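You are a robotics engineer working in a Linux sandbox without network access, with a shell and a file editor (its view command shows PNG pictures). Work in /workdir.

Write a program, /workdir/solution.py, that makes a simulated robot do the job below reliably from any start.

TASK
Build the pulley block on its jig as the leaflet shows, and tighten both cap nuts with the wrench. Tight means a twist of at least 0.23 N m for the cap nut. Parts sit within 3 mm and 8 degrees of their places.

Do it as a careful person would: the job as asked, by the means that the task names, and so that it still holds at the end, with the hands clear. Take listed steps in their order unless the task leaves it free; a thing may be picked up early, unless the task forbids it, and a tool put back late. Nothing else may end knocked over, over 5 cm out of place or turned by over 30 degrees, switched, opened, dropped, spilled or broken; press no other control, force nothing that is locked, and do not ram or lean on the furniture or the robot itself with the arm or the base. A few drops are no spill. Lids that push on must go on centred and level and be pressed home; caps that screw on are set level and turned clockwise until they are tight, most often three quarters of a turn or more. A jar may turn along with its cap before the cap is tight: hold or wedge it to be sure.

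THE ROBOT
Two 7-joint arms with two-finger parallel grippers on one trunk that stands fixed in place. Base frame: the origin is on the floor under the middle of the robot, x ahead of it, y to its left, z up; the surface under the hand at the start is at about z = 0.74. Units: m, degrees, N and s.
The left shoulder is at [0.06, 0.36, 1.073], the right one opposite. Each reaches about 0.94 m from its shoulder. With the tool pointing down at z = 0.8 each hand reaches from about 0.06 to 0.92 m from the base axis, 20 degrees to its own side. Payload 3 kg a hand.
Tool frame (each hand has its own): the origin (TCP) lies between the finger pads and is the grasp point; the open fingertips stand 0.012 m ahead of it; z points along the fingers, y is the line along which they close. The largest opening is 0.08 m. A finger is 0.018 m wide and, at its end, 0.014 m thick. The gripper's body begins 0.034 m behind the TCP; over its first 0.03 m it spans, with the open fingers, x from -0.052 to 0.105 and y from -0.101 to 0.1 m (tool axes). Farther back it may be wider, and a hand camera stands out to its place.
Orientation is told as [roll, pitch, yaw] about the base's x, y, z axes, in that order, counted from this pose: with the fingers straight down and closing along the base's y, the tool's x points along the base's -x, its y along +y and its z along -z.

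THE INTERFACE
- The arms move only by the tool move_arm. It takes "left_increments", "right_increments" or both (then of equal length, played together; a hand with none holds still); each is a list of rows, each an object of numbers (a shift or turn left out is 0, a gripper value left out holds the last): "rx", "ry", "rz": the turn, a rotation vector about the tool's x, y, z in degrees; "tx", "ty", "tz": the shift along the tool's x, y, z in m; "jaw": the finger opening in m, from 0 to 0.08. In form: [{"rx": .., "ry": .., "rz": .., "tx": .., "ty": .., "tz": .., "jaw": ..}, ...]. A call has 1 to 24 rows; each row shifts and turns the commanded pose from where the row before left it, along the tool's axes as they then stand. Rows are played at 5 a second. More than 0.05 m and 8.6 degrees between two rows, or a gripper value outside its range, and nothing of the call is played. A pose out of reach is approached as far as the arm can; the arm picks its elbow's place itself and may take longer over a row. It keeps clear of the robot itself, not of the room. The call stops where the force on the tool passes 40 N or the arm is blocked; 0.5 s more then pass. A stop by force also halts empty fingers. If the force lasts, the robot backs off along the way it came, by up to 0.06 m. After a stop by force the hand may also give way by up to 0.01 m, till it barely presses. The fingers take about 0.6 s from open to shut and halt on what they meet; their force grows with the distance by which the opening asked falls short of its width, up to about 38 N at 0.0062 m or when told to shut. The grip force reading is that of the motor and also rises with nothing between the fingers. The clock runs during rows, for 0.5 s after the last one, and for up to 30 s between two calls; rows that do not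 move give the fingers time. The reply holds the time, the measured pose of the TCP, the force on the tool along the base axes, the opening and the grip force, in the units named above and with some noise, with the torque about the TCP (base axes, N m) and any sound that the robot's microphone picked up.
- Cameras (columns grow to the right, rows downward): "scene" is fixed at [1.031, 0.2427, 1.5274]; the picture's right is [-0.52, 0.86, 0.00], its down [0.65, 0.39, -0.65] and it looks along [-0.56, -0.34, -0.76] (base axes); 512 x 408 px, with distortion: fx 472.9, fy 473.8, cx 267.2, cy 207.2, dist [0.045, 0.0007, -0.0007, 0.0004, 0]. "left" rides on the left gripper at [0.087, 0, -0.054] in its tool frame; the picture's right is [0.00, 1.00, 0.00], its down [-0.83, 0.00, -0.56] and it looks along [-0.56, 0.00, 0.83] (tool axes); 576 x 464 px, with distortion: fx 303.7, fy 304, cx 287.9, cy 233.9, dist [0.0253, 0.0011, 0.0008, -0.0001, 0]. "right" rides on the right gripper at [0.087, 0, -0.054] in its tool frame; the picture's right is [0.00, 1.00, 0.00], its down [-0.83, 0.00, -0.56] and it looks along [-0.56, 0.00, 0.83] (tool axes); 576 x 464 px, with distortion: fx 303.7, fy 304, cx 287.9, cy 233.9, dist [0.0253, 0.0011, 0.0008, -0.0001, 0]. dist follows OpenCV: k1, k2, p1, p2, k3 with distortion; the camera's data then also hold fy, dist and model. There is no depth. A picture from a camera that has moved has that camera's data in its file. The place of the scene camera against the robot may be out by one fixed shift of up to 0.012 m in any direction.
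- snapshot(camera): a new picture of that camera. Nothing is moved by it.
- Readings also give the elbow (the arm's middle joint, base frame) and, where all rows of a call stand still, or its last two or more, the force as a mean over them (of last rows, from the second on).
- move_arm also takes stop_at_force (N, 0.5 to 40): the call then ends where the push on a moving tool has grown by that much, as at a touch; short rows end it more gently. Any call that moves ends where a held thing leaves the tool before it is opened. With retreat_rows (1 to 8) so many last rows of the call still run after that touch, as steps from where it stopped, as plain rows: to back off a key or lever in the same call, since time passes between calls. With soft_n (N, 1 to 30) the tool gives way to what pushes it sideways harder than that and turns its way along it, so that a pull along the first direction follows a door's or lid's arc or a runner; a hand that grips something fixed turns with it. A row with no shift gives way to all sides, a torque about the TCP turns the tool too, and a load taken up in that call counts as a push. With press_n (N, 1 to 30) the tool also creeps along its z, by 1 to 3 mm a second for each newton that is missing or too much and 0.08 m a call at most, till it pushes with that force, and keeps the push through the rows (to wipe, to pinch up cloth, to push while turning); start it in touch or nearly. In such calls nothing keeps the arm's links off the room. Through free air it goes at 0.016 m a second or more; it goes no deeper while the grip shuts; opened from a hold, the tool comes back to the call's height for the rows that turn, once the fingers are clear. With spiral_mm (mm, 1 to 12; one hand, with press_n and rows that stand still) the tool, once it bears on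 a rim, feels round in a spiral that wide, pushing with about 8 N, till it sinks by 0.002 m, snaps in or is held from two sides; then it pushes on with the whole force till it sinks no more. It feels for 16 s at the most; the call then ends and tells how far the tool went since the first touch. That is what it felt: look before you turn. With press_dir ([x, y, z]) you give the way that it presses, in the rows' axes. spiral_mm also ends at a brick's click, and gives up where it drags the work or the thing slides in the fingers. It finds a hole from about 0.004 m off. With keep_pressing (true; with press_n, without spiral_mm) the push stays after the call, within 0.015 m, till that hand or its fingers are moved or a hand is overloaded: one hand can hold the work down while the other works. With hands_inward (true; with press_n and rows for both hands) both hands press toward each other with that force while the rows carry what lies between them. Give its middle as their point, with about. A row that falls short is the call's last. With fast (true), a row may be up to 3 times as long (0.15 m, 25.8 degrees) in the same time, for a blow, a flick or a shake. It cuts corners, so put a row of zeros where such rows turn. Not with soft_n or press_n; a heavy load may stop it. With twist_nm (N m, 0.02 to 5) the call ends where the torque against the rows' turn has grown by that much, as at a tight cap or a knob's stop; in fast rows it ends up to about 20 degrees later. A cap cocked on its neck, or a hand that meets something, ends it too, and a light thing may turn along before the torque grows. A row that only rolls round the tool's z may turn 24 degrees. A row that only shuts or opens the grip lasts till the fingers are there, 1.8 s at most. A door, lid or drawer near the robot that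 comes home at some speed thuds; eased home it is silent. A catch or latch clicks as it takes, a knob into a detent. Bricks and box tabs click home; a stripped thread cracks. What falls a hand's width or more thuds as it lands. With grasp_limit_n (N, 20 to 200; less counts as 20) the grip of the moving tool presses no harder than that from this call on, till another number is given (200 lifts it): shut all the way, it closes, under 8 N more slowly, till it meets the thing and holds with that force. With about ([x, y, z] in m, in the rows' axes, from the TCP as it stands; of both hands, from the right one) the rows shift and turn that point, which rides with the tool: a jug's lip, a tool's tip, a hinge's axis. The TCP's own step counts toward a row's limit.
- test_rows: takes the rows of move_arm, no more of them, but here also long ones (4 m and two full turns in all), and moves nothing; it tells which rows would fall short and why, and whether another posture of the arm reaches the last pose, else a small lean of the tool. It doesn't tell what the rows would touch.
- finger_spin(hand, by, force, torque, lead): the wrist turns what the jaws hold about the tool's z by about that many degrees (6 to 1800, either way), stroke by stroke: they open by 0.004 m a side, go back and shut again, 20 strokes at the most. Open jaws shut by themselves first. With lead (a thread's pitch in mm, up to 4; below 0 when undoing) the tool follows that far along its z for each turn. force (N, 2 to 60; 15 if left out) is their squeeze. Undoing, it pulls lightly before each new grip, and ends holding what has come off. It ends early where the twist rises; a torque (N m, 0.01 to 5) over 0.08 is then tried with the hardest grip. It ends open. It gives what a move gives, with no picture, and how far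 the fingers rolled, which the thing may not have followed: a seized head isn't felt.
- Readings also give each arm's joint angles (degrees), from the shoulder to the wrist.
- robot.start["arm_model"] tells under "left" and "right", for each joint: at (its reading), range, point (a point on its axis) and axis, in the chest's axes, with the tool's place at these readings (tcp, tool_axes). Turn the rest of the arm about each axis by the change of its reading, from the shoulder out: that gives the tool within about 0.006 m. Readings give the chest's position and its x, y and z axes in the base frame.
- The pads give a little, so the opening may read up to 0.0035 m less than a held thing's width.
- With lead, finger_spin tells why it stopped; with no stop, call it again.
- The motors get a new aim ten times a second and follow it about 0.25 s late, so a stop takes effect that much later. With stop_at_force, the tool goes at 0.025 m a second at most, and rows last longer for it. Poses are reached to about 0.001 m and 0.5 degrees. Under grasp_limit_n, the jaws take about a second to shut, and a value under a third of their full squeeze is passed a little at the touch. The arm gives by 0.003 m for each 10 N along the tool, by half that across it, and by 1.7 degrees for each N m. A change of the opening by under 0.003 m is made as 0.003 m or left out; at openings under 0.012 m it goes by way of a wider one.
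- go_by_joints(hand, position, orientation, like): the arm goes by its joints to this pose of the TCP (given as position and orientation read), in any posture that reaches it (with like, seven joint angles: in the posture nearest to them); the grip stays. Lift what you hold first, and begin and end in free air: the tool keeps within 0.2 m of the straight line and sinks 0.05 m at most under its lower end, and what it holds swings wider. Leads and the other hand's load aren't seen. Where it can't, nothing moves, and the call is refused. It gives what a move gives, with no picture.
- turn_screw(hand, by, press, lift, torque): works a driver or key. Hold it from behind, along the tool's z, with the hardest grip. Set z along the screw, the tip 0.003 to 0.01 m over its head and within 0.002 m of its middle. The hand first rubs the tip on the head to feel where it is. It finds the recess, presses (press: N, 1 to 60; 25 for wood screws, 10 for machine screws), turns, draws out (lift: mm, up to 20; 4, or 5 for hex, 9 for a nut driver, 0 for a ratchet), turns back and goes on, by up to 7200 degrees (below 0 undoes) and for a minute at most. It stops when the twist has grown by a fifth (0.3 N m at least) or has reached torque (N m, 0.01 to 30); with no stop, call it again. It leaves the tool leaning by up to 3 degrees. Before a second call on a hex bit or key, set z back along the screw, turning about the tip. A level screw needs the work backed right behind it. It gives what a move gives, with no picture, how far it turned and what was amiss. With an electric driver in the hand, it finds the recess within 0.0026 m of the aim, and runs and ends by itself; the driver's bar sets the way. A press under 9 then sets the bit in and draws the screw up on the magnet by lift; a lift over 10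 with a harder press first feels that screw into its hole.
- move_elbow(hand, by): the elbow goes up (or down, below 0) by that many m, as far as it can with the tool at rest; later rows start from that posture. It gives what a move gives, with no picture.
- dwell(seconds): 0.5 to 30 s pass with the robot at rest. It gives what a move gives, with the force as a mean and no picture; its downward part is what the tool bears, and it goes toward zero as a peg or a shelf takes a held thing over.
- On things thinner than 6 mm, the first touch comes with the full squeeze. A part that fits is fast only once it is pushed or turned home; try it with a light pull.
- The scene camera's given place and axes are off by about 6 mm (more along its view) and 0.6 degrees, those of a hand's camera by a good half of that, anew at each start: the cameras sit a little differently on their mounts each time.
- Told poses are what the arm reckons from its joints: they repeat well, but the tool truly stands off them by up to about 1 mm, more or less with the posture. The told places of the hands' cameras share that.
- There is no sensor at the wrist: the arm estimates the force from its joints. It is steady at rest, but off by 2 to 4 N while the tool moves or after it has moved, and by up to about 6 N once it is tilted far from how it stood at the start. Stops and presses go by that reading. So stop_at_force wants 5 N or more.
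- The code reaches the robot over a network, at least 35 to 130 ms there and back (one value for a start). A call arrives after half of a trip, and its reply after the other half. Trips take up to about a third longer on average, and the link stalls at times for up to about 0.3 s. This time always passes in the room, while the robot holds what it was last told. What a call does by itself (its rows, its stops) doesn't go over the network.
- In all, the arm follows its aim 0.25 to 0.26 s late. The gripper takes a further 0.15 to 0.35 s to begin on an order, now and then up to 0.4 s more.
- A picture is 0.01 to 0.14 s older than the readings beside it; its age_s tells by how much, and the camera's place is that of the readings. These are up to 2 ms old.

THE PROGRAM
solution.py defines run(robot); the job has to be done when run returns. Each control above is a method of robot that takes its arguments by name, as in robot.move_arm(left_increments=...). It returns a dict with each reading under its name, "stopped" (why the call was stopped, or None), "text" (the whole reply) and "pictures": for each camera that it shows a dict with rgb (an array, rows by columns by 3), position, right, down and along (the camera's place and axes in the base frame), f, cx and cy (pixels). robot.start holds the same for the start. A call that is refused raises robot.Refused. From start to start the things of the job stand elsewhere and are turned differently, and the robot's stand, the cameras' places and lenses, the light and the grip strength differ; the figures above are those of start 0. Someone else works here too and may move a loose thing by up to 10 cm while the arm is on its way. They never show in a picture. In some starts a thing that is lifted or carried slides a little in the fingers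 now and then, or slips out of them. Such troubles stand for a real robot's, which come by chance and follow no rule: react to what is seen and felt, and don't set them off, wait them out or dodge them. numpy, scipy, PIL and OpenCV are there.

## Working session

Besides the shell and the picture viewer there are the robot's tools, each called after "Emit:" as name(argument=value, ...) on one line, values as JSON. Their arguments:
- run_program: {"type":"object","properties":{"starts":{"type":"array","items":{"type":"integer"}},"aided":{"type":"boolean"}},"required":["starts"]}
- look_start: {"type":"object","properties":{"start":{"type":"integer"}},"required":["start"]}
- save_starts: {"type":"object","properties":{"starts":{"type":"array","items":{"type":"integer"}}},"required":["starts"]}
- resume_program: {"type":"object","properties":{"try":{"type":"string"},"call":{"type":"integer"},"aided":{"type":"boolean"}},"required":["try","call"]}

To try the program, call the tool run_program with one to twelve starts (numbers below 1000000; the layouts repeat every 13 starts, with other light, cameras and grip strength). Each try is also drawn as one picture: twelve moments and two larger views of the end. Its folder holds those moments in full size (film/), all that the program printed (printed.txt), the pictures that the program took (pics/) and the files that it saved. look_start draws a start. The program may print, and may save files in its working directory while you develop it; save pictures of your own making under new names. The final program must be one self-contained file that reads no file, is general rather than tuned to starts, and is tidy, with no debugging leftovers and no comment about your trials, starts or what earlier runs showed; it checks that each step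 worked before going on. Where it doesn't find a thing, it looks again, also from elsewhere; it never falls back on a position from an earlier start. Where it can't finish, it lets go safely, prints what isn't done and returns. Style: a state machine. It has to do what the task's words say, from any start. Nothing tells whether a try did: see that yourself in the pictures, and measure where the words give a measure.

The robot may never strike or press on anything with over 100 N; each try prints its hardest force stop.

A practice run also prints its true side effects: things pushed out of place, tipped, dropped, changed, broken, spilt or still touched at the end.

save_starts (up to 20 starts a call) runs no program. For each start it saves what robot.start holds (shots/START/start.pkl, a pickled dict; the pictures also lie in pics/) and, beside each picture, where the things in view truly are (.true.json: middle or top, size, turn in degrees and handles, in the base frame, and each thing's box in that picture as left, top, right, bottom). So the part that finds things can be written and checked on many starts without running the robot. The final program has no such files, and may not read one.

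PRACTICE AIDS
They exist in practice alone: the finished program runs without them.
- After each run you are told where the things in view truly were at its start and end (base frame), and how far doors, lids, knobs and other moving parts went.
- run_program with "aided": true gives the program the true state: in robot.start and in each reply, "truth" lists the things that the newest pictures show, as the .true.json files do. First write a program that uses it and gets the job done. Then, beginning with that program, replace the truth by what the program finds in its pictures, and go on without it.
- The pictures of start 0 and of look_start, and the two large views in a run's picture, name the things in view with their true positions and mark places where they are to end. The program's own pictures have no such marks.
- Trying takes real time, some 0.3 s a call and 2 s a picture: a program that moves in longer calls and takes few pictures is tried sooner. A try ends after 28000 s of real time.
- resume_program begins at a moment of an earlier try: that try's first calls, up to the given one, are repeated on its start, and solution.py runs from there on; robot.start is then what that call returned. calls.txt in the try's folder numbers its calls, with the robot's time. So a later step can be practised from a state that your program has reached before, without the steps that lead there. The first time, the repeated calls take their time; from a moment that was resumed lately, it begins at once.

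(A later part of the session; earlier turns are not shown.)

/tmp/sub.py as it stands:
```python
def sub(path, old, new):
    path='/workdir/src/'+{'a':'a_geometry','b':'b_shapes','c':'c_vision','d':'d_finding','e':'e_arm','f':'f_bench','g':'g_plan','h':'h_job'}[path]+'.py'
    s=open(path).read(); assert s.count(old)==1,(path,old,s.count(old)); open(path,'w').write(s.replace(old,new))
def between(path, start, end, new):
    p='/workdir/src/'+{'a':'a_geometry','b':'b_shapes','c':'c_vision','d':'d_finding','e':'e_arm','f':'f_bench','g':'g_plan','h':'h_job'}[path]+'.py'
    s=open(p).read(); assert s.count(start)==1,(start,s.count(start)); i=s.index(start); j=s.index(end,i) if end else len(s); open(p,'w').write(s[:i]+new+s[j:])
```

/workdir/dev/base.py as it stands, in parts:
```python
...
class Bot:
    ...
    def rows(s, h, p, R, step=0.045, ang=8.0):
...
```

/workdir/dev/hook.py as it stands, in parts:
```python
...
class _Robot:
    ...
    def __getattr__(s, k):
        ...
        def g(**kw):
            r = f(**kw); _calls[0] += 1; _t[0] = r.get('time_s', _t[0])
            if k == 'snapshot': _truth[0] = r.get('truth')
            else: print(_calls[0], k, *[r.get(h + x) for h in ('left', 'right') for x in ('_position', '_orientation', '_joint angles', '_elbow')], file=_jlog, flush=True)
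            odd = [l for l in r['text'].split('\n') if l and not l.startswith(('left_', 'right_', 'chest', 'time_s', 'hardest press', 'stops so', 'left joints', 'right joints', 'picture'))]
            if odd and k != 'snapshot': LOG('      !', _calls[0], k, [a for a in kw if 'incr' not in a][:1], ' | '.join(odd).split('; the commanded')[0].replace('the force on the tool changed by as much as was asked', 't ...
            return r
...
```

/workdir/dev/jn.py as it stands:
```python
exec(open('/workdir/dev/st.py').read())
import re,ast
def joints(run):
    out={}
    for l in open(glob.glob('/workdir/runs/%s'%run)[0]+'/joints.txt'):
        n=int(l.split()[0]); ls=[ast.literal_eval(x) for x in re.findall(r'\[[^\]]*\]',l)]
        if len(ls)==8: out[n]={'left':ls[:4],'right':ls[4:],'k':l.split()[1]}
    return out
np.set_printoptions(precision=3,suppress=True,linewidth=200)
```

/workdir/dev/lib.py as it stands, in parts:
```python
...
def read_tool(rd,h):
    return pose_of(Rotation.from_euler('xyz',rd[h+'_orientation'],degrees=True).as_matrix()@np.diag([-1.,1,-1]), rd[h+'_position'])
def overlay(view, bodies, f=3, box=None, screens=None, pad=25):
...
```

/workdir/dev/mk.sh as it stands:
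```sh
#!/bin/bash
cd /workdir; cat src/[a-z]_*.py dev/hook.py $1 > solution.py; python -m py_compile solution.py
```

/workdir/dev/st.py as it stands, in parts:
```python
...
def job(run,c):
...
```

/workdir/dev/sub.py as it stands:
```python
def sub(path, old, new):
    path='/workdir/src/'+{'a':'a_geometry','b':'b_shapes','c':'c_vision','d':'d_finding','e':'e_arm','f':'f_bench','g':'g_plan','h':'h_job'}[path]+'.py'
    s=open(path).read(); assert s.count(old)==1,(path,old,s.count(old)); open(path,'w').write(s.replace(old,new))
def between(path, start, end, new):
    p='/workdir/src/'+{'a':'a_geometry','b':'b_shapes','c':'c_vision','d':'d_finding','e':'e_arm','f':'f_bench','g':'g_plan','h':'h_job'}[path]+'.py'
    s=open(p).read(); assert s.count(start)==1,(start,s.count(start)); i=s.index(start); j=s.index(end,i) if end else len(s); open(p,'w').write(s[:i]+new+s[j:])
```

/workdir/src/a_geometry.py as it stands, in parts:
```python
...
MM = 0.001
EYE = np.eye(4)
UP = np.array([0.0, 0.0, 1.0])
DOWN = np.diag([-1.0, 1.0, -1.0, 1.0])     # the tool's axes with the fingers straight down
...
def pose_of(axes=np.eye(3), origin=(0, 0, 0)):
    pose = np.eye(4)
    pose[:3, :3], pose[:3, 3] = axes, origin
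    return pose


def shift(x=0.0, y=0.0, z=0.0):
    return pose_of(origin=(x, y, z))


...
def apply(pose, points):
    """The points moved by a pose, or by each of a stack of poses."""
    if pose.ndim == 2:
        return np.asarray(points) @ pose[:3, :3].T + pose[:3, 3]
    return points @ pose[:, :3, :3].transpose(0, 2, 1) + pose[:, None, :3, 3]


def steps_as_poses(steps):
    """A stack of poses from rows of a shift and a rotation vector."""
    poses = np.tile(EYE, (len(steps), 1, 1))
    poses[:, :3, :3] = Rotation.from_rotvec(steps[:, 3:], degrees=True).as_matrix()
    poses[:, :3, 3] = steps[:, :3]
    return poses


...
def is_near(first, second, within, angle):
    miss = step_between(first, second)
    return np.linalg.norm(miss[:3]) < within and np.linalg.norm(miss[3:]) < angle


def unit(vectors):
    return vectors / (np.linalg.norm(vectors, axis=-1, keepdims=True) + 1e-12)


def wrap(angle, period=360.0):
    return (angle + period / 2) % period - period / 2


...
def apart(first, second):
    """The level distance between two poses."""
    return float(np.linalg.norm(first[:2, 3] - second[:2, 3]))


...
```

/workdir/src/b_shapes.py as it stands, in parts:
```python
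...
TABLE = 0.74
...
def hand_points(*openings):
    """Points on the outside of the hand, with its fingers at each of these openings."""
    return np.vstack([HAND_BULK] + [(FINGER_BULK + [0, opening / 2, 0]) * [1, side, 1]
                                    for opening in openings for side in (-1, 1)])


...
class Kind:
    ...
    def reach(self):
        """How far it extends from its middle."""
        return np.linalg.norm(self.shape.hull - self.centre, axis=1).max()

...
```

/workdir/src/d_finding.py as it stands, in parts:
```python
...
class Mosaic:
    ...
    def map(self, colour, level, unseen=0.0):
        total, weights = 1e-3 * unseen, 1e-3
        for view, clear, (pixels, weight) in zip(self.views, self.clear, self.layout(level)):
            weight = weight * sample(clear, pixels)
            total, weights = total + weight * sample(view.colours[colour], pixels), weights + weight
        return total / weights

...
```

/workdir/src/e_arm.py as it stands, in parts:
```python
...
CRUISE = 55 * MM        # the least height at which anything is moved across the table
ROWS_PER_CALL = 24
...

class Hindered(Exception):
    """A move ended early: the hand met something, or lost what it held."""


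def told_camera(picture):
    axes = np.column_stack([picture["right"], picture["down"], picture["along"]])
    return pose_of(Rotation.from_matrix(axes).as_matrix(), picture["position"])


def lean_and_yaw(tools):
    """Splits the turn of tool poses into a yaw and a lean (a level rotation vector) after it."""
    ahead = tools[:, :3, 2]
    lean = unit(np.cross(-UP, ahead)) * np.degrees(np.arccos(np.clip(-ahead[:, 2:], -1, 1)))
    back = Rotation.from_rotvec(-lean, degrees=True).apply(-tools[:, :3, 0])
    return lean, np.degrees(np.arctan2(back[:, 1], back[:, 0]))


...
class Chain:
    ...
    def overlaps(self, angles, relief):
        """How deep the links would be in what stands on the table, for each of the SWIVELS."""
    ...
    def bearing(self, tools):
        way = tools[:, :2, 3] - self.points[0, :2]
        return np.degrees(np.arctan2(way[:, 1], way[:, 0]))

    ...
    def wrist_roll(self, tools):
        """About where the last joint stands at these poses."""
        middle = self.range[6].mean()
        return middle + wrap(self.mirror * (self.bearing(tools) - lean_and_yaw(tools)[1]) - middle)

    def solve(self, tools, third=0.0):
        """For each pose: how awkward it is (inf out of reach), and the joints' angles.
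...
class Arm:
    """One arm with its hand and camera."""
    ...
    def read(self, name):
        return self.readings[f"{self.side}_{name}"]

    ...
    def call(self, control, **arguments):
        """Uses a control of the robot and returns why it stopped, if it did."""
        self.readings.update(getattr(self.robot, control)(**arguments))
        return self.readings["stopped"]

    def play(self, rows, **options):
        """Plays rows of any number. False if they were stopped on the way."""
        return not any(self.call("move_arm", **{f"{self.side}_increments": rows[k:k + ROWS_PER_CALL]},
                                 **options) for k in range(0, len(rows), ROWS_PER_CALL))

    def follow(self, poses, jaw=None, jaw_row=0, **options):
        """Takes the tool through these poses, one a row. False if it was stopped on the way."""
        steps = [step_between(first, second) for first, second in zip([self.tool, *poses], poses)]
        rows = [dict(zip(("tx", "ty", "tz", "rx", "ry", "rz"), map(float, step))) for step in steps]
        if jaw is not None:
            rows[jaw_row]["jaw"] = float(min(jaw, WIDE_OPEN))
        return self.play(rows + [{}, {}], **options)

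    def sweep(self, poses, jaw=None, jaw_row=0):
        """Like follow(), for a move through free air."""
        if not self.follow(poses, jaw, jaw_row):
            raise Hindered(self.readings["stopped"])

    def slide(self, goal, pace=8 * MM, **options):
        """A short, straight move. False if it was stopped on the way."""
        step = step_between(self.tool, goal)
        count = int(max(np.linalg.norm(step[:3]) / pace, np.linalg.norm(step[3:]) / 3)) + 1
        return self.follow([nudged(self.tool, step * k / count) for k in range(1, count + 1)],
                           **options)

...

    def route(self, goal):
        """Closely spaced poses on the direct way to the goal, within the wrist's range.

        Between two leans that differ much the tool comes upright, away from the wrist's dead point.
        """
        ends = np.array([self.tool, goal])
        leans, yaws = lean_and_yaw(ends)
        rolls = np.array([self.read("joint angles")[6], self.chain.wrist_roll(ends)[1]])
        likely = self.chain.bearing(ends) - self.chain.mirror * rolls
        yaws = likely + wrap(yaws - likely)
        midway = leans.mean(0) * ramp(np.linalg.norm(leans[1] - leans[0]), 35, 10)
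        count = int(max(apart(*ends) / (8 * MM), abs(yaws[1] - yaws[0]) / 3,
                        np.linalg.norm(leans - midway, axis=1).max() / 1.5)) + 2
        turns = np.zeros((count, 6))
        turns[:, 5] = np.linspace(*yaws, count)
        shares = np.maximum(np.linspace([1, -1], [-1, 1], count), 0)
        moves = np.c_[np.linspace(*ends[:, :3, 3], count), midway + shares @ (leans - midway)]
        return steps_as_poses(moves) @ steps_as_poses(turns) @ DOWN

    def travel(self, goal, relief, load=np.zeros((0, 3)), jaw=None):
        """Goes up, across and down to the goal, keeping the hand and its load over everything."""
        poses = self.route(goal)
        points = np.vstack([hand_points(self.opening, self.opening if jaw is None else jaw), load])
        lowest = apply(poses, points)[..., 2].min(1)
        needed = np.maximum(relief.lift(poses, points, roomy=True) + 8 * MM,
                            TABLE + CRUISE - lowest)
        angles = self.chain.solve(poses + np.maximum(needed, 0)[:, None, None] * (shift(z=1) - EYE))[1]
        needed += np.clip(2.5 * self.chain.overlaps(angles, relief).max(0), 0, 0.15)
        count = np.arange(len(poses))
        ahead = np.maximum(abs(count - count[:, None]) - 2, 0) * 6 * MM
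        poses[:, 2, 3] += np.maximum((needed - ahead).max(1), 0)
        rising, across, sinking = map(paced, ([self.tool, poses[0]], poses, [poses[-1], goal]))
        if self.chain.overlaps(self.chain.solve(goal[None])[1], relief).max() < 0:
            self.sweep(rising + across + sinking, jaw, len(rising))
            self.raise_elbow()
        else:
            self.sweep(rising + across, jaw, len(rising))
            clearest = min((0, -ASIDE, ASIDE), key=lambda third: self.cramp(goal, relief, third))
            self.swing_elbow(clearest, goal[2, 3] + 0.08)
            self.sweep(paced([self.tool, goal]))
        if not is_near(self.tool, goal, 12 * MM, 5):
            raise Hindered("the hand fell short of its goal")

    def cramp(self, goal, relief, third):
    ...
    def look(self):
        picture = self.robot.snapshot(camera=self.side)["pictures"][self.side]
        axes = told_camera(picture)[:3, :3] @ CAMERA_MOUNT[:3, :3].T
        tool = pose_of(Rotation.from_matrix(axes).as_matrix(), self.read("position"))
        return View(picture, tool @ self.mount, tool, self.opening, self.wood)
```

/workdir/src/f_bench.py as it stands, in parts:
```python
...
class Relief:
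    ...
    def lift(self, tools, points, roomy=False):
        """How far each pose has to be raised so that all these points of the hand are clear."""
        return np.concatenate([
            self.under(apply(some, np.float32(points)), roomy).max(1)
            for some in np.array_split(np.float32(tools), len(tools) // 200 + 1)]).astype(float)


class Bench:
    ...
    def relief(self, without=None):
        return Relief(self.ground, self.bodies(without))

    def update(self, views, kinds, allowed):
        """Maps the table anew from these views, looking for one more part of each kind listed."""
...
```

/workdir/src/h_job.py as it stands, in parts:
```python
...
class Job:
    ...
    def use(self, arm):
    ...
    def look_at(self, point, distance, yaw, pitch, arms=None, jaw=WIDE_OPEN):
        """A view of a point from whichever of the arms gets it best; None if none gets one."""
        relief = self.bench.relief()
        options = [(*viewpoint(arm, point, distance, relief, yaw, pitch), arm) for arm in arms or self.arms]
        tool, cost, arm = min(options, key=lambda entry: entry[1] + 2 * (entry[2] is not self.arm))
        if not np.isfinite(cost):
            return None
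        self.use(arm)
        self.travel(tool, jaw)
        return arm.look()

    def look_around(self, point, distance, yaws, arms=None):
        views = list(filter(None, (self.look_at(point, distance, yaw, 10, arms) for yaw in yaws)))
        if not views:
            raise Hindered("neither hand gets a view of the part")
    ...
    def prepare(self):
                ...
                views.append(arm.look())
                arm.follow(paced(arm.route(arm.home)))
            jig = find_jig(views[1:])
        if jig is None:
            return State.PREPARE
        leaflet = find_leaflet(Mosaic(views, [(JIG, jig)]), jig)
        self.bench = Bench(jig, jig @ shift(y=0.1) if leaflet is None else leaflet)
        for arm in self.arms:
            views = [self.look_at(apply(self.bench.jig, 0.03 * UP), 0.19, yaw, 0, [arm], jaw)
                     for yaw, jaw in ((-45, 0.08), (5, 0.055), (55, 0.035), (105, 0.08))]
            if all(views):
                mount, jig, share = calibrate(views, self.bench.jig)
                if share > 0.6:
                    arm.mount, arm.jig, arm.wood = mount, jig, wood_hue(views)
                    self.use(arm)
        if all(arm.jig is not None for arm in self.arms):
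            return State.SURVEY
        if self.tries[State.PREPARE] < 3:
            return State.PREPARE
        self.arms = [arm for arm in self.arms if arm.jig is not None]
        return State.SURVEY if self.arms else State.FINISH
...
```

```bash
cd /workdir && cat > /tmp/j.py <<'E'
exec(open('/workdir/dev/jn.py').read())
J=joints(sys.argv[1]); a,b=map(int,sys.argv[2:4]); last={}
for n in J:
    for s in ('left','right'):
        if a<=n<=b and (s not in last or np.abs(np.array(last[s][2])-J[n][s][2]).max()>0.5): print(n,J[n]['k'],s,*J[n][s])
        last[s]=J[n][s]
E
cp /tmp/j.py dev/jj.py; python dev/jj.py 038_start40 0 70
```

```text
1 move_arm left [0.5634, 0.1845, 1.1502] [0.0, 0.0, 0.0] [13.1, -5.1, 5.9, 112.7, 0.5, 72.4, 18.9] [0.1101, 0.3401, 1.3952]
1 move_arm right [0.5483, -0.3493, 1.0905] [0.0, 0.0, 0.0] [1.3, -11.0, -0.1, 128.1, 0.0, 62.9, 1.3] [0.081, -0.3601, 1.3988]
2 move_arm left [0.27, 0.4997, 1.1504] [0.0, 0.0, 0.0] [-4.8, -62.4, -19.0, 152.6, -16.8, 88.5, -13.4] [-0.185, 0.3658, 1.2881]
3 move_arm right [0.5482, -0.3488, 1.1501] [0.0, 0.0, 0.0] [1.3, -12.9, 0.0, 121.3, 0.0, 71.6, 1.3] [0.0698, -0.3601, 1.399]
4 move_arm right [0.27, -0.5002, 1.1498] [0.0, 0.0, 0.0] [-11.8, -60.7, -14.7, 153.1, -12.8, 86.8, -18.4] [-0.1761, -0.332, 1.2969]
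6 move_arm left [0.6114, -0.1051, 0.8904] [0.0, -0.3, 4.4] [28.9, 42.9, 14.5, 83.5, -12.2, 55.0, 51.1] [0.2889, 0.2101, 1.2499]
7 move_arm left [0.6234, -0.1262, 0.8812] [0.0, -0.1, 4.3] [30.8, 48.3, 14.1, 75.1, -12.5, 58.0, 51.3] [0.2981, 0.195, 1.2228]
9 move_arm left [0.6254, -0.1227, 0.8818] [-0.1, 0.0, -40.2] [25.4, 49.4, 21.2, 75.1, -18.6, 58.9, 9.4] [0.309, 0.2081, 1.22]
11 move_arm left [0.6296, -0.1214, 0.8814] [0.0, 0.2, -100.8] [19.5, 52.3, 30.2, 73.6, -27.2, 61.2, -47.7] [0.323, 0.2229, 1.21]
13 move_arm left [0.6336, -0.123, 0.8826] [0.1, -0.1, -145.4] [16.0, 55.1, 36.5, 71.7, -32.9, 63.4, -90.3] [0.3319, 0.2311, 1.1989]
15 move_arm left [0.2825, 0.4779, 1.1412] [-0.2, 0.1, -4.6] [-39.8, -59.2, 8.2, 154.7, 7.2, 84.5, -40.9] [-0.1088, 0.204, 1.305]
16 move_arm left [0.2703, 0.4996, 1.1514] [-0.1, 0.1, -0.2] [-43.3, -58.6, 6.7, 153.1, 5.7, 85.5, -40.5] [-0.0991, 0.1972, 1.3081]
17 move_arm right [0.6361, -0.1276, 0.8818] [-0.3, -0.1, -23.2] [9.8, 27.2, 12.9, 111.2, -9.1, 42.6, 51.2] [0.2698, -0.3051, 1.317]
19 move_arm right [0.635, -0.1311, 0.8823] [0.0, -0.1, 21.3] [2.4, 27.8, 20.3, 111.8, -13.8, 42.7, 9.4] [0.274, -0.322, 1.317]
21 move_arm right [0.6405, -0.1346, 0.8814] [0.1, -0.3, 81.9] [-7.4, 30.7, 30.3, 110.4, -21.2, 44.4, -47.1] [0.286, -0.347, 1.308]
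23 move_arm right [0.6436, -0.1337, 0.8819] [0.1, 0.0, 126.7] [-14.7, 34.1, 38.8, 109.1, -28.8, 47.0, -87.2] [0.296, -0.369, 1.2991]
25 move_arm right [0.3424, -0.1079, 0.9272] [-0.1, 15.1, 56.7] [-3.9, -10.9, 47.7, 148.6, 5.2, 53.6, -18.1] [0.059, -0.2989, 1.394]
27 move_arm right [0.5233, -0.1084, 0.9267] [0.3, 14.8, 43.4] [-9.7, 19.5, 41.1, 118.8, -17.5, 62.4, -1.7] [0.2309, -0.3339, 1.3502]
29 move_arm right [0.7038, -0.1068, 0.9268] [-0.3, 14.9, 36.4] [2.5, 47.5, 30.0, 72.1, -24.7, 81.4, -2.4] [0.339, -0.3071, 1.234]
31 move_arm right [0.8038, -0.1582, 0.9044] [0.1, -14.9, 31.8] [-9.7, 48.7, 31.8, 82.1, -26.7, 42.3, -4.1] [0.3471, -0.3649, 1.2291]
33 move_arm right [0.8132, -0.0001, 0.9041] [0.0, -14.8, 42.0] [8.9, 63.7, 30.9, 53.3, -27.2, 54.7, -8.1] [0.3641, -0.2699, 1.15]
35 move_arm right [0.671, 0.0263, 0.9213] [0.0, -0.2, 48.2] [6.3, 45.6, 35.2, 81.5, -27.9, 61.5, -1.6] [0.326, -0.283, 1.246]
37 move_arm right [0.5224, 0.0623, 0.9263] [0.0, 15.1, 57.6] [11.1, 37.6, 39.8, 93.5, -26.7, 74.0, 1.6] [0.288, -0.261, 1.2849]
39 move_arm right [0.3412, 0.0635, 0.9269] [-0.1, 15.2, 71.0] [7.1, 19.7, 52.4, 122.4, -20.9, 62.5, 1.3] [0.2039, -0.2761, 1.354]
41 move_arm right [0.851, -0.0395, 0.8335] [0.0, -29.9, -24.4] [23.4, 71.0, 4.1, 46.1, -35.9, 47.7, 69.5] [0.3571, -0.2261, 1.0981]
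43 move_arm right [0.8511, -0.0456, 0.833] [-3.9, -20.1, -11.9] [21.5, 80.6, 10.3, 26.8, -28.5, 60.6, 46.1] [0.3571, -0.227, 1.0451]
44 move_arm right [0.8517, -0.0454, 0.9132] [-4.0, -20.1, -11.9] [21.9, 69.5, 7.2, 35.4, -24.4, 62.9, 45.1] [0.3569, -0.229, 1.1069]
45 go_by_joints right [0.8516, -0.0453, 0.9133] [-4.0, -19.8, -12.0] [31.3, 70.9, -19.7, 34.6, 3.5, 62.3, 38.2] [0.3509, -0.2151, 1.103]
46 move_arm right [0.8594, -0.0739, 0.8332] [-0.4, -30.2, 50.8] [8.4, 65.5, 16.2, 61.1, 6.7, 30.0, -43.7] [0.374, -0.2911, 1.1319]
48 move_arm right [0.8508, -0.0642, 0.8325] [-10.2, -7.0, 97.8] [16.6, 81.7, 12.0, 23.8, -7.5, 63.5, -77.3] [0.3659, -0.2511, 1.0391]
50 move_arm right [0.8511, -0.0647, 0.8723] [-10.2, -7.0, 97.8] [17.2, 72.2, 6.7, 35.0, -1.6, 61.5, -77.9] [0.369, -0.2549, 1.091]
51 move_arm right [0.2509, -0.0652, 0.9208] [0.2, 29.9, 123.5] [41.0, -9.8, 26.6, 153.0, -24.6, 55.7, -39.2] [0.05, -0.3198, 1.397]
54 move_arm right [0.4588, -0.1074, 0.9269] [-0.1, 15.0, 106.8] [26.4, 2.8, 9.5, 138.0, -20.5, 46.1, -55.7] [0.14, -0.305, 1.3848]
56 move_arm right [0.64, -0.1058, 0.9272] [0.1, 15.0, 98.2] [25.6, 26.6, 1.6, 102.9, -17.8, 56.9, -60.5] [0.253, -0.265, 1.319]
58 move_arm right [0.8188, -0.1061, 0.9274] [0.0, 15.1, 108.3] [21.4, 65.3, 1.7, 36.8, -16.9, 79.3, -82.8] [0.358, -0.2402, 1.1299]
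60 move_arm right [0.7754, 0.087, 0.92] [-0.2, 30.1, 148.7] [37.2, 68.0, 0.3, 37.6, -31.0, 65.7, -100.6] [0.3183, -0.1641, 1.115]
62 move_arm right [0.6382, 0.0628, 0.9267] [0.1, 14.9, 111.1] [36.4, 41.5, 4.1, 78.2, -18.4, 66.4, -63.1] [0.2751, -0.194, 1.2551]
64 move_arm right [0.4585, 0.0637, 0.9269] [0.1, 15.2, 121.3] [40.9, 19.0, 9.8, 115.0, -21.9, 53.5, -56.7] [0.187, -0.232, 1.3449]
66 move_arm right [0.2767, 0.0614, 0.9268] [-0.3, 14.9, 137.3] [47.1, 3.0, 19.3, 137.9, -21.3, 46.0, -55.2] [0.104, -0.272, 1.3842]
68 move_arm right [0.8427, -0.0414, 0.8334] [-1.2, -29.2, -22.3] [35.6, 69.0, -19.6, 53.0, -8.3, 42.2, 59.1] [0.3389, -0.195, 1.113]
69 move_arm right [0.8492, -0.0423, 0.8324] [-0.4, -29.9, -24.1] [35.0, 71.1, -20.1, 49.7, -8.1, 43.1, 60.5] [0.3419, -0.1971, 1.102]
```

```bash
cd /workdir && cat > /tmp/e.py <<'E'
exec(open('/workdir/dev/sub.py').read())
between('e','''    def route(self, goal):''','''        rising, across, sinking = map(''','''    def route(self, goal, upright=0.0, inward=0.0):
        """Closely spaced poses on the way to the goal, within the wrist's range.

        Midway the tool comes upright by the given share, and so much nearer to the shoulder.
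        """
        ends = np.array([self.tool, goal])
        leans, yaws = lean_and_yaw(ends)
        rolls = np.array([self.read("joint angles")[6], self.chain.wrist_roll(ends)[1]])
        likely = self.chain.bearing(ends) - self.chain.mirror * rolls
        yaws = likely + wrap(yaws - likely)
        moves = np.c_[ends[:, :3, 3], leans]
        midway = moves.mean(0) * np.repeat([1, 1 - upright], 3)
        midway[:2] += inward * unit(self.chain.points[0, :2] - midway[:2])
        far, leaning = 2 * np.linalg.norm((moves - midway).reshape(2, 2, 3), axis=2).max(0)
        count = int(max(far / (8 * MM), leaning / 3, abs(yaws[1] - yaws[0]) / 3)) + 2
        turns = np.zeros((count, 6))
        turns[:, 5] = np.linspace(*yaws, count)
        shares = np.maximum(np.linspace([1, -1], [-1, 1], count), 0)
        return steps_as_poses(midway + shares @ (moves - midway)) @ steps_as_poses(turns) @ DOWN

    def clear_route(self, goal, relief, points):
        """The route that the arm finds easiest, raised till these points and the links are clear."""
        routes = []
        for upright, inward, cost in DETOURS:
            poses = self.route(goal, upright, inward)
            needed = np.maximum(relief.lift(poses, points, roomy=True) + 8 * MM,
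                                TABLE + CRUISE - apply(poses, points)[..., 2].min(1))
            angles = self.chain.solve(poses + np.maximum(needed, 0)[:, None, None] * (shift(z=1) - EYE))[1]
            needed += np.clip(2.5 * self.chain.overlaps(angles, relief).max(0), 0, 0.15)
            count = np.arange(len(poses))
            ahead = np.maximum(abs(count - count[:, None]) - 2, 0) * 6 * MM
            poses[:, 2, 3] += np.maximum((needed - ahead).max(1), 0)
            routes.append((poses, cost + self.chain.solve(poses)[0].clip(max=30).sum()))
            if routes[-1][1] < cost + 3:
                break
        return min(routes, key=lambda entry: entry[1])[0]

    def travel(self, goal, relief, load=np.zeros((0, 3)), jaw=None):
        """Goes up, across and down to the goal, keeping the hand and its load over everything."""
        points = np.vstack([hand_points(self.opening, self.opening if jaw is None else jaw), load])
        poses = self.clear_route(goal, relief, points)
''')
sub('e','''            raise Hindered("the hand fell short of its goal")
''','''            raise FellShort("the hand fell short of its goal")
''')
sub('e','''def told_camera(''','''class FellShort(Hindered):
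    """A move ended early because the arm does not reach so far."""


def told_camera(''')
sub('e','''

class Hindered(Exception):''','''DETOURS = (0, 0, 0), (1, 0, 3), (0, 0.06, 10), (1, 0.12, 20)    # for route(): upright, inward; and a cost


class Hindered(Exception):''')
between('e','''    def play(self, rows, **options):''','''    def follow(self''','''    def play(self, rows, **options):
        """Plays rows of any number, up to one that is out of reach. False if they were stopped."""
        for first in range(0, len(rows), ROWS_PER_CALL):
            options[f"{self.side}_increments"] = rows[first:first + ROWS_PER_CALL]
            if self.call("move_arm", **options) or "out of reach" in self.readings["text"]:
                break
        return not self.readings["stopped"]

''')
sub('h','''        self.use(arm)
        self.travel(tool, jaw)
        return arm.look()
''','''        self.use(arm)
        try:
            self.travel(tool, jaw)
        except FellShort:
            return None
        return arm.look()
''')
sub('h','''            views = [self.look_at(apply(self.bench.jig, 0.03 * UP), 0.19, yaw, 0, [arm], jaw)
                     for yaw, jaw in ((-45, 0.08), (5, 0.055), (55, 0.035), (105, 0.08))]
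            if all(views):
''','''            views = [self.look_at(apply(self.bench.jig, 0.03 * UP), 0.19, yaw, 0, [arm], jaw)
                     for yaw, jaw in ((-45, 0.08), (5, 0.055), (55, 0.035), (105, 0.08))]
            views = list(filter(None, views))
            if len(views) >= 3:
''')
E
python /tmp/e.py; sed -n 1,30p src/e_arm.py; cat dev/dry.py; grep -h "out of reach" runs/03[1-4]*/log.txt | cut -c1-200 | head -30
```

```text
# ---------------------------------------------------------------------------
# The arms
# ---------------------------------------------------------------------------

CAMERA_MOUNT = pose_of(np.array([[0, -0.82708, -0.56208], [1, 0, 0], [0, -0.56208, 0.82708]]),
                       (0.0875, 0, -0.054))
WIDE_OPEN = 0.08
TOUCH_N = 6.5
CRUISE = 55 * MM        # the least height at which anything is moved across the table
ROWS_PER_CALL = 24
LINK_RADIUS = 0.07
AROUND_LINK = unit(np.array([way for way in itertools.product((-1, 0, 1), (-1, 0, 1), (-1, 0))
                             if any(way)], np.float32)) * LINK_RADIUS
ASIDE = 22              # degrees of the third joint, for holding the elbow to one side
SWIVELS = -10, 10, -52, 52      # degrees off its top: where the elbow can be kept, and where it may stray
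DETOURS = (0, 0, 0), (1, 0, 3), (0, 0.06, 10), (1, 0.12, 20)    # for route(): upright, inward; and a cost


class Hindered(Exception):
    """A move ended early: the hand met something, or lost what it held."""


class FellShort(Hindered):
    """A move ended early because the arm does not reach so far."""


def told_camera(picture):
    axes = np.column_stack([picture["right"], picture["down"], picture["along"]])
exec(open('/workdir/dev/st.py').read())
R=np.random.default_rng(1)
def fresh(s):
    d=pickle.load(open('/workdir/dev/bench%d.pkl'%s,'rb')); j=Dry(Fake(s))
    b=j.bench=Bench(d['jig'],d['leaflet']); b.fixed=d['ground']; b.top,b.ground,b.rails=d['top'],d['ground'],d['light']; b.loose=[Part(KN[n],p) for n,p in d['parts']]
    j.surveys=1; j.out=[]; j.arm=j.arms[0]; return j
def jitter(pose,mm,deg): return shift(*R.normal(0,mm*MM,2))@about_middle(Shape(Prism(circle(1),0,1)),pose,R.normal(0,deg))
class Dry(Job):
    def inspect(s): s.inspected=True; s.part.pose=jitter(s.part.pose,0.5,0.5); return State.PLAN
    def survey(s): s.out.append('SURVEY!'); return State.CHOOSE
    def pick(s):
        s.arm=s.way.arm; s.hold=nudged(inverse(s.part.pose)@s.way.tool,R.normal(0,1,6)*[4e-4,2e-4,4e-4,.3,.3,.3]); s.bench.loose.remove(s.part)
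        if s.part.kind is wrench and s.wrench_home is None: s.wrench_home=s.part.pose
        s.out.append('%s %s%.0f c%.1f'%(s.part.kind.name[-4:],s.arm.side[0],180-tilt_of(s.way.tool),s.way.cost)+('x%d'%(s.way.grip.frame[0,3]*1e3) if s.part.kind is wrench else '')); return State.CARRY
    def lay_down(s,pose):
        s.out.append('LAY(%d,%d,y%d,t%d)'%(*pose[:2,3]*1e3,heading(pose[:,0]),tilt_of(pose))); s.hold=None; s.part.pose=jitter(pose,1,2); s.inspected=False; s.bench.loose.append(s.part)
    def mount(s):
        s.part.pose=s.end.pose; s.hold=None; s.bench.mounted.append(s.part)
        if s.part.kind is nut: s.part.pose=s.seat(s.steps[0])@turn(z=R.uniform(0,60)); s.nuts[s.steps[0].stud]=s.part; s.part.need=R.uniform(26,42)
        s.out.append('|'); return s.step_done()
    def fit(s):
        n=s.nuts[s.steps[0].stud]; a=min(s.end.swing,n.need); n.need-=a; n.pose=n.pose@turn(z=-a); s.out.append('fit c%.1f y%d s%d'%(s.end.cost,heading(s.end.pose[:,0]),s.end.swing)); return s.step_done() if n.need<=0 else State.CARRY
    def put_back(s):
        p,lift=s.end.pose,s.end.lift; s.out.append('back t%.0f +%.0f'%(tilt_of(p),lift*1e3)); s.hold=None; return s.step_done()
    def finish(s): s.out.append('LEFT %d'%len(s.steps) if s.steps else 'OK')
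if sys.argv[0].endswith('dry.py'):
    for n in map(int,sys.argv[1:]):
        t=time.time(); j=fresh(n%13)
        if n>=13:
            j.bench.mounted=[Part(s.kind,j.seat(s)@turn(z=R.uniform(0,60)*(s.kind is nut))) for s in STEPS[:10]]; j.steps=list(STEPS[10:]); j.bench.loose=[p for p in j.bench.loose if p.kind is wrench]
            j.nuts={-1:j.bench.mounted[8],1:j.bench.mounted[9]}
            for p in j.nuts.values(): p.need=R.uniform(26,42)
        j.state=State.CHOOSE; j.run(); print(n,' '.join(j.out),'%.0fs'%(time.time()-t),flush=True)
      ! 466 move_elbow ['hand'] left hand out of reach, approached as far as the arm can: row 1
      ! 31 move_arm [] right hand out of reach, approached as far as the arm can: row 4 (row 4: the arm is stretched; short by 0.019 m and 0.0 degrees)
```

```bash
cd /workdir && cat > /tmp/e.py <<'E'
exec(open('/workdir/dev/sub.py').read())
between('e','''    def sweep(self''','''    def slide(self''','''    def sweep(self, poses, jaw=None, jaw_row=0, within=(12 * MM, 5)):
        """Like follow(), for a move through free air that has to arrive."""
        if not self.follow(poses, jaw, jaw_row):
            raise Hindered(self.readings["stopped"])
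        if not is_near(self.tool, poses[-1], *within):
            raise FellShort("the hand fell short of its goal")

''')
sub('e','''            self.sweep(rising + across, jaw, len(rising))
''','''            self.sweep(rising + across, jaw, len(rising), within=(0.04, 12))
''')
sub('e','''        if not is_near(self.tool, goal, 12 * MM, 5):
            raise FellShort("the hand fell short of its goal")
''','')
E
python /tmp/e.py; cat > dev/rt.py <<'E'
exec(open('/workdir/dev/jn.py').read())
for run in sys.argv[1:]:
    J=joints(run); d=glob.glob('/workdir/runs/'+run)[0]; j=job(run,int(sorted(glob.glob(d+'/c0*.pkl'))[0][-8:-4])); R=j.bench.relief()
    stats=Counter(); t0=time.process_time(); N=0
    for arm in j.arms:
        s=arm.side; ns=list(J)
        def tool(n): 
            p,o,a,e=J[n][s]; return pose_of(Rotation.from_euler('xyz',o,degrees=True).as_matrix(),p)@DOWN
        ns=[n for n in ns if n+1 not in J]   # followed by a snapshot
        for a,b in zip(ns,ns[1:]):
            if is_near(tool(a),tool(b),0.06,15): continue
            arm.readings.update({s+'_position':J[a][s][0],s+'_orientation':J[a][s][1],s+'_joint angles':J[a][s][2]})
            made=[]; arm.route=lambda g,u,i: made.append(Arm.route(arm,g,u,i)) or made[-1]
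            poses=arm.clear_route(tool(b),R,hand_points(0.08)); k=[m is poses for m in made].index(True); N+=1
            c=arm.chain.solve(poses)[0]; bad=np.isinf(c).sum(); stats[k]+=1
            assert np.allclose(poses[0][:2],tool(a)[:2],atol=1e-6) and np.allclose(poses[-1][:2],tool(b)[:2],atol=1e-6)
            if k or bad: print('  ',s,a,b,'option',k,'bad',[int(np.isinf(arm.chain.solve(m)[0]).sum()) for m in made],J[a][s][:2],J[b][s][:2],'zmax %.3f'%poses[:,2,3].max())
    print(run,dict(stats),'%.2fs each'%((time.process_time()-t0)/N))
E
(python dev/rt.py 034_start27 034_start38 034_start36 031_start28 > /tmp/d1.txt 2>&1 & python dev/rt.py 034_start34 031_start30 033_start37 033_start35 > /tmp/d2.txt 2>&1; wait); cat /tmp/d1.txt /tmp/d2.txt | cut -c1-220
```

```text
   right 209 212 option 1 bad [0, 0, 0, 9] [[0.3887, -0.0858, 0.8383], [-0.3, 14.8, 156.1]] [[0.4506, -0.0891, 0.7763], [-0.2, 0.0, 16.9]] zmax 0.838
   right 308 315 option 1 bad [0, 0, 0, 0] [[0.569, 0.043, 0.7686], [-0.2, 37.4, -175.9]] [[0.6804, -0.135, 0.8378], [-0.1, -52.8, 134.9]] zmax 0.854
   right 396 402 option 0 bad [14, 28, 36, 22] [[0.2714, -0.5006, 1.1498], [-0.1, 0.1, 0.1]] [[0.3972, -0.2011, 0.8785], [-0.2, 15.2, -32.4]] zmax 1.150
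   right 490 493 option 0 bad [1, 24, 33, 49] [[0.4207, -0.2126, 0.8725], [0.0, -15.0, 148.0]] [[0.2693, -0.499, 1.1507], [0.0, 0.1, -0.1]] zmax 1.151
034_start27 {0: 104, 1: 2} 0.04s each
   left 282 284 option 1 bad [0, 0] [[0.8333, 0.0053, 0.7677], [0.2, 22.4, -180.0]] [[0.5517, 0.0191, 0.8384], [0.2, 22.4, -180.0]] zmax 0.838
   left 552 555 option 1 bad [46, 43, 57, 67] [[0.3135, -0.0416, 0.8793], [-0.1, 15.1, -175.5]] [[0.2709, 0.5, 1.1492], [-0.2, 0.1, 0.0]] zmax 1.149
   right 40 47 option 0 bad [28, 28, 46, 51] [[0.2848, 0.1662, 0.9227], [0.2, 0.0, 83.0]] [[0.2691, -0.4998, 1.1498], [0.1, -0.1, 0.2]] zmax 1.150
034_start38 {0: 121, 1: 2} 0.04s each
   left 351 354 option 1 bad [0, 0] [[0.4492, 0.0266, 0.8185], [0.0, 14.9, -157.1]] [[0.4793, 0.0423, 0.7837], [-0.3, -29.9, -89.8]] zmax 0.819
   left 435 439 option 1 bad [2, 0, 2, 0] [[0.4769, 0.0388, 0.7678], [-0.2, 44.8, -165.5]] [[0.7046, 0.0275, 0.8387], [0.2, -45.1, -90.5]] zmax 0.848
   left 633 636 option 1 bad [27, 1, 45, 55] [[0.4649, -0.0466, 0.879], [-0.1, 14.9, -163.4]] [[0.2678, 0.4998, 1.149], [0.1, -0.5, -0.1]] zmax 1.149
   right 35 43 option 1 bad [0, 0, 0, 0] [[0.7837, 0.0102, 0.9172], [0.1, -30.1, 8.7]] [[0.2685, -0.4982, 1.1492], [0.0, -0.4, -0.1]] zmax 1.149
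034_start36 {0: 143, 1: 4} 0.03s each
   left 41 46 option 1 bad [0, 0, 0, 0] [[0.2712, 0.5005, 1.1528], [0.3, 0.1, -0.2]] [[0.8669, 0.1383, 0.8343], [0.0, -30.1, 46.2]] zmax 1.153
   left 176 180 option 0 bad [37, 38, 44, 52] [[0.269, 0.1085, 0.9202], [-0.2, 29.9, -102.5]] [[0.2702, 0.4999, 1.1498], [0.0, -0.1, -0.2]] zmax 1.150
   left 665 668 option 1 bad [39, 32, 53, 62] [[0.364, -0.0915, 0.8783], [-0.3, 14.9, -174.3]] [[0.2695, 0.5002, 1.1509], [0.0, -0.1, 0.0]] zmax 1.151
   right 165 170 option 1 bad [0, 0, 0, 0] [[0.8164, -0.0093, 0.9271], [-0.3, 15.0, 159.3]] [[0.2719, -0.5014, 1.1522], [-0.2, 0.0, 0.4]] zmax 1.152
   right 286 291 option 3 bad [34, 41, 49, 17] [[0.2688, -0.4989, 1.1516], [-0.1, 0.0, -0.1]] [[0.3226, 0.019, 0.8365], [0.1, 15.0, -1.5]] zmax 1.193
   right 357 363 option 0 bad [14, 30, 39, 60] [[0.271, -0.501, 1.1492], [0.0, 0.1, 0.2]] [[0.3682, 0.1364, 0.8525], [0.2, 15.0, 0.6]] zmax 1.149
   right 437 443 option 1 bad [0, 0, 0, 0] [[0.8161, -0.0096, 0.927], [0.1, 14.9, 159.5]] [[0.2693, -0.4998, 1.1488], [-0.2, -0.2, 0.0]] zmax 1.149
031_start28 {0: 160, 1: 4, 3: 1} 0.04s each
   right 530 533 option 3 bad [36, 36, 45, 26] [[0.3946, -0.1965, 0.8799], [0.2, -0.2, 147.6]] [[0.2708, -0.5001, 1.1503], [0.0, -0.1, 0.3]] zmax 1.173
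034_start34 {0: 113, 3: 1} 0.03s each
   left 4 7 option 1 bad [0, 0, 0, 0] [[0.2703, 0.5009, 1.1506], [-0.1, 0.1, 0.0]] [[0.7499, -0.088, 0.8766], [-0.1, -14.9, 13.5]] zmax 1.151
   left 13 18 option 1 bad [0, 0, 0, 0] [[0.7597, -0.0858, 0.8792], [-0.2, 14.9, -166.5]] [[0.2687, 0.4998, 1.1491], [0.0, 0.1, 0.0]] zmax 1.149
   left 428 432 option 1 bad [7, 0, 8, 0] [[0.6008, -0.0354, 0.768], [-0.2, -29.7, -90.1]] [[0.7727, -0.1429, 0.8383], [0.7, 60.7, 166.0]] zmax 0.856
   left 446 463 option 1 bad [0, 0, 0, 0] [[0.7452, -0.142, 0.891], [0.3, 15.2, 175.1]] [[0.2716, 0.4999, 1.1527], [0.2, 0.0, -0.1]] zmax 1.153
   right 354 357 option 1 bad [0, 0, 0, 0] [[0.6201, -0.0572, 0.7679], [0.2, 44.9, 89.7]] [[0.7749, -0.0793, 0.8391], [-0.2, -44.8, 45.7]] zmax 0.842
031_start30 {1: 5, 0: 138} 0.03s each
   left 4 7 option 1 bad [0, 0, 0, 0] [[0.2705, 0.4997, 1.1504], [0.0, 0.0, 0.0]] [[0.7493, -0.1316, 0.8751], [-0.1, -14.9, -4.0]] zmax 1.150
   left 13 18 option 1 bad [0, 0, 0, 0] [[0.7325, -0.1448, 0.8697], [0.3, 30.1, -168.9]] [[0.2725, 0.5015, 1.1501], [0.1, -0.2, -0.3]] zmax 1.150
   right 330 334 option 1 bad [0, 0, 1, 0] [[0.56, -0.4784, 0.7674], [0.1, 44.8, 100.1]] [[0.7754, -0.1505, 0.8375], [-0.9, -45.3, 45.8]] zmax 0.838
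033_start37 {1: 3, 0: 101} 0.03s each
   left 364 368 option 1 bad [13, 0, 22, 0] [[0.3175, -0.1261, 0.7678], [-0.1, 45.1, 150.0]] [[0.604, -0.1218, 0.8381], [0.0, -44.9, -89.6]] zmax 0.846
   right 397 403 option 0 bad [13, 27, 36, 22] [[0.2689, -0.4989, 1.1492], [0.0, 0.0, 0.0]] [[0.4012, -0.2013, 0.8782], [0.0, 14.8, -32.4]] zmax 1.149
033_start35 {0: 106, 1: 1} 0.04s each
```

```bash
cd /workdir && cat > /tmp/e.py <<'E'
exec(open('/workdir/dev/sub.py').read())
sub('e','''DETOURS = (0, 0, 0), (1, 0, 3), (0, 0.06, 10), (1, 0.12, 20)    # for route(): upright, inward; and a cost
''','')
between('e','''    def route(self, goal''','''        rising, across, sinking = map(''','''    def route(self, goal, upright_midway=False):
        """Closely spaced poses on the direct way to the goal, within the wrist's range."""
        ends = np.array([self.tool, goal])
        leans, yaws = lean_and_yaw(ends)
        rolls = np.array([self.read("joint angles")[6], self.chain.wrist_roll(ends)[1]])
        likely = self.chain.bearing(ends) - self.chain.mirror * rolls
        yaws = likely + wrap(yaws - likely)
        midway = leans.mean(0) * (not upright_midway)
        count = int(max(apart(*ends) / (8 * MM), abs(yaws[1] - yaws[0]) / 3,
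                        np.linalg.norm(leans - midway, axis=1).max() / 1.5)) + 2
        turns = np.zeros((count, 6))
        turns[:, 5] = np.linspace(*yaws, count)
        shares = np.maximum(np.linspace([1, -1], [-1, 1], count), 0)
        moves = np.c_[np.linspace(*ends[:, :3, 3], count), midway + shares @ (leans - midway)]
        return steps_as_poses(moves) @ steps_as_poses(turns) @ DOWN

    def raised(self, route, relief, points):
        """The route, raised till these points of the hand and the arm's links are clear."""
        step_up = shift(z=1) - EYE
        needed = np.maximum(relief.lift(route, points, roomy=True) + 8 * MM,
                            TABLE + CRUISE - apply(route, points)[..., 2].min(1))
        angles = self.chain.solve(route + np.multiply.outer(needed.clip(0), step_up))[1]
        needed += np.clip(2.5 * self.chain.overlaps(angles, relief).max(0), 0, 0.15)
        count = np.arange(len(route))
        ahead = np.maximum(abs(count - count[:, None]) - 2, 0) * 6 * MM
        return route + np.multiply.outer((needed - ahead).max(1).clip(0), step_up)

    def clear_route(self, goal, relief, points):
        """A raised route. The tool comes upright on it if that spares the wrist its dead point."""
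        direct, upright = (self.raised(self.route(goal, midway), relief, points) for midway in (False, True))
        spared = self.chain.solve(direct)[0].clip(max=5).sum() - self.chain.solve(upright)[0].sum()
        return upright if spared > 6 else direct

    def travel(self, goal, relief, load=np.zeros((0, 3)), jaw=None):
        """Goes up, across and down to the goal, keeping the hand and its load over everything."""
        points = np.vstack([hand_points(self.opening, self.opening if jaw is None else jaw), load])
        poses = self.clear_route(goal, relief, points)
''')
E
python /tmp/e.py; sed -i 's/arm.route=lambda g,u,i: made.append(Arm.route(arm,g,u,i))/arm.raised=lambda g,u,i: made.append(Arm.raised(arm,g,u,i))/; s/if k or bad:/if k or (bad and max(tool(a)[2,3],tool(b)[2,3])<1.1):/' dev/rt.py
(python dev/rt.py 034_start27 034_start38 034_start36 031_start28 038_start42 > /tmp/d1.txt 2>&1 & python dev/rt.py 034_start34 031_start30 033_start37 033_start35 034_start29 > /tmp/d2.txt 2>&1; wait); cat /tmp/d1.txt /tmp/d2.txt | cut -c1-220; bash dev/mk.sh
```

```text
034_start27 {0: 106} 0.04s each
034_start38 {0: 123} 0.04s each
   left 351 354 option 1 bad [0, 0] [[0.4492, 0.0266, 0.8185], [0.0, 14.9, -157.1]] [[0.4793, 0.0423, 0.7837], [-0.3, -29.9, -89.8]] zmax 0.819
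   left 435 439 option 1 bad [4, 0] [[0.4769, 0.0388, 0.7678], [-0.2, 44.8, -165.5]] [[0.7046, 0.0275, 0.8387], [0.2, -45.1, -90.5]] zmax 0.848
   right 35 43 option 1 bad [0, 0] [[0.7837, 0.0102, 0.9172], [0.1, -30.1, 8.7]] [[0.2685, -0.4982, 1.1492], [0.0, -0.4, -0.1]] zmax 1.149
034_start36 {0: 144, 1: 3} 0.05s each
   left 41 46 option 1 bad [0, 0] [[0.2712, 0.5005, 1.1528], [0.3, 0.1, -0.2]] [[0.8669, 0.1383, 0.8343], [0.0, -30.1, 46.2]] zmax 1.153
031_start28 {0: 164, 1: 1} 0.05s each
   left 847 852 option 1 bad [0, 0] [[0.8249, -0.0117, 0.8198], [0.2, -29.9, 20.1]] [[0.2706, 0.4997, 1.1503], [0.3, -0.1, 0.2]] zmax 1.150
038_start42 {0: 276, 1: 1} 0.04s each
034_start34 {0: 114} 0.04s each
   left 4 7 option 1 bad [0, 0] [[0.2703, 0.5009, 1.1506], [-0.1, 0.1, 0.0]] [[0.7499, -0.088, 0.8766], [-0.1, -14.9, 13.5]] zmax 1.151
   left 13 18 option 1 bad [0, 0] [[0.7597, -0.0858, 0.8792], [-0.2, 14.9, -166.5]] [[0.2687, 0.4998, 1.1491], [0.0, 0.1, 0.0]] zmax 1.149
   left 428 432 option 1 bad [7, 0] [[0.6008, -0.0354, 0.768], [-0.2, -29.7, -90.1]] [[0.7727, -0.1429, 0.8383], [0.7, 60.7, 166.0]] zmax 0.856
   left 446 463 option 1 bad [0, 0] [[0.7452, -0.142, 0.891], [0.3, 15.2, 175.1]] [[0.2716, 0.4999, 1.1527], [0.2, 0.0, -0.1]] zmax 1.153
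031_start30 {1: 4, 0: 139} 0.04s each
   left 4 7 option 1 bad [0, 0] [[0.2705, 0.4997, 1.1504], [0.0, 0.0, 0.0]] [[0.7493, -0.1316, 0.8751], [-0.1, -14.9, -4.0]] zmax 1.150
   left 13 18 option 1 bad [0, 0] [[0.7325, -0.1448, 0.8697], [0.3, 30.1, -168.9]] [[0.2725, 0.5015, 1.1501], [0.1, -0.2, -0.3]] zmax 1.150
   right 330 334 option 1 bad [0, 0] [[0.56, -0.4784, 0.7674], [0.1, 44.8, 100.1]] [[0.7754, -0.1505, 0.8375], [-0.9, -45.3, 45.8]] zmax 0.838
033_start37 {1: 3, 0: 101} 0.04s each
   left 364 368 option 1 bad [13, 0] [[0.3175, -0.1261, 0.7678], [-0.1, 45.1, 150.0]] [[0.604, -0.1218, 0.8381], [0.0, -44.9, -89.6]] zmax 0.846
033_start35 {0: 106, 1: 1} 0.05s each
   left 86 88 option 1 bad [0, 0] [[0.8393, -0.0029, 0.7677], [-0.1, 29.7, -179.9]] [[0.4923, 0.1388, 0.7704], [0.1, 29.9, -164.2]] zmax 0.846
   left 88 96 option 1 bad [0, 0] [[0.4923, 0.1388, 0.7704], [0.1, 29.9, -164.2]] [[0.7431, 0.2388, 0.8312], [-0.2, 14.9, 47.6]] zmax 0.831
034_start29 {0: 272, 1: 2} 0.04s each
```

```bash
cd /workdir && cat > /tmp/e.py <<'E'
exec(open('/workdir/dev/sub.py').read())
between('e','''    def clear_route(self''','''    def travel(self''','''    def clear_route(self, goal, relief, points):
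        """A raised route. The tool comes upright on it if that keeps the wrist from whirling round."""
        routes = [self.raised(self.route(goal, upright), relief, points) for upright in (False, True)]
        (_, direct), (costs, upright) = map(self.chain.solve, routes)
        whirls = [abs(np.diff(angles[:, 4])).max() for angles in (direct, upright)]
        return routes[1] if np.isfinite(costs).all() and whirls[1] + 10 < whirls[0] else routes[0]

''')
E
python /tmp/e.py; sed -i "s/'zmax %.3f'%poses\[:,2,3\].max()/[int(abs(np.diff(arm.chain.solve(m)[1][:,4])).max()) for m in made]/" dev/rt.py
(python dev/rt.py 034_start27 034_start38 034_start36 031_start28 038_start42 > /tmp/d1.txt 2>&1 & python dev/rt.py 034_start34 031_start30 033_start37 033_start35 034_start29 > /tmp/d2.txt 2>&1; wait); cat /tmp/d1.txt /tmp/d2.txt | cut -c1-220; bash dev/mk.sh
```

```text
   right 308 315 option 1 bad [0, 0] [[0.569, 0.043, 0.7686], [-0.2, 37.4, -175.9]] [[0.6804, -0.135, 0.8378], [-0.1, -52.8, 134.9]] [25, 7]
034_start27 {0: 105, 1: 1} 0.05s each
034_start38 {0: 123} 0.04s each
   left 435 439 option 1 bad [4, 0] [[0.4769, 0.0388, 0.7678], [-0.2, 44.8, -165.5]] [[0.7046, 0.0275, 0.8387], [0.2, -45.1, -90.5]] [153, 8]
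034_start36 {0: 146, 1: 1} 0.04s each
031_start28 {0: 165} 0.05s each
038_start42 {0: 277} 0.04s each
034_start34 {0: 114} 0.04s each
   left 428 432 option 1 bad [7, 0] [[0.6008, -0.0354, 0.768], [-0.2, -29.7, -90.1]] [[0.7727, -0.1429, 0.8383], [0.7, 60.7, 166.0]] [141, 7]
031_start30 {0: 142, 1: 1} 0.04s each
033_start37 {0: 104} 0.04s each
   left 364 368 option 1 bad [13, 0] [[0.3175, -0.1261, 0.7678], [-0.1, 45.1, 150.0]] [[0.604, -0.1218, 0.8381], [0.0, -44.9, -89.6]] [168, 10]
033_start35 {0: 106, 1: 1} 0.05s each
034_start29 {0: 274} 0.04s each
```

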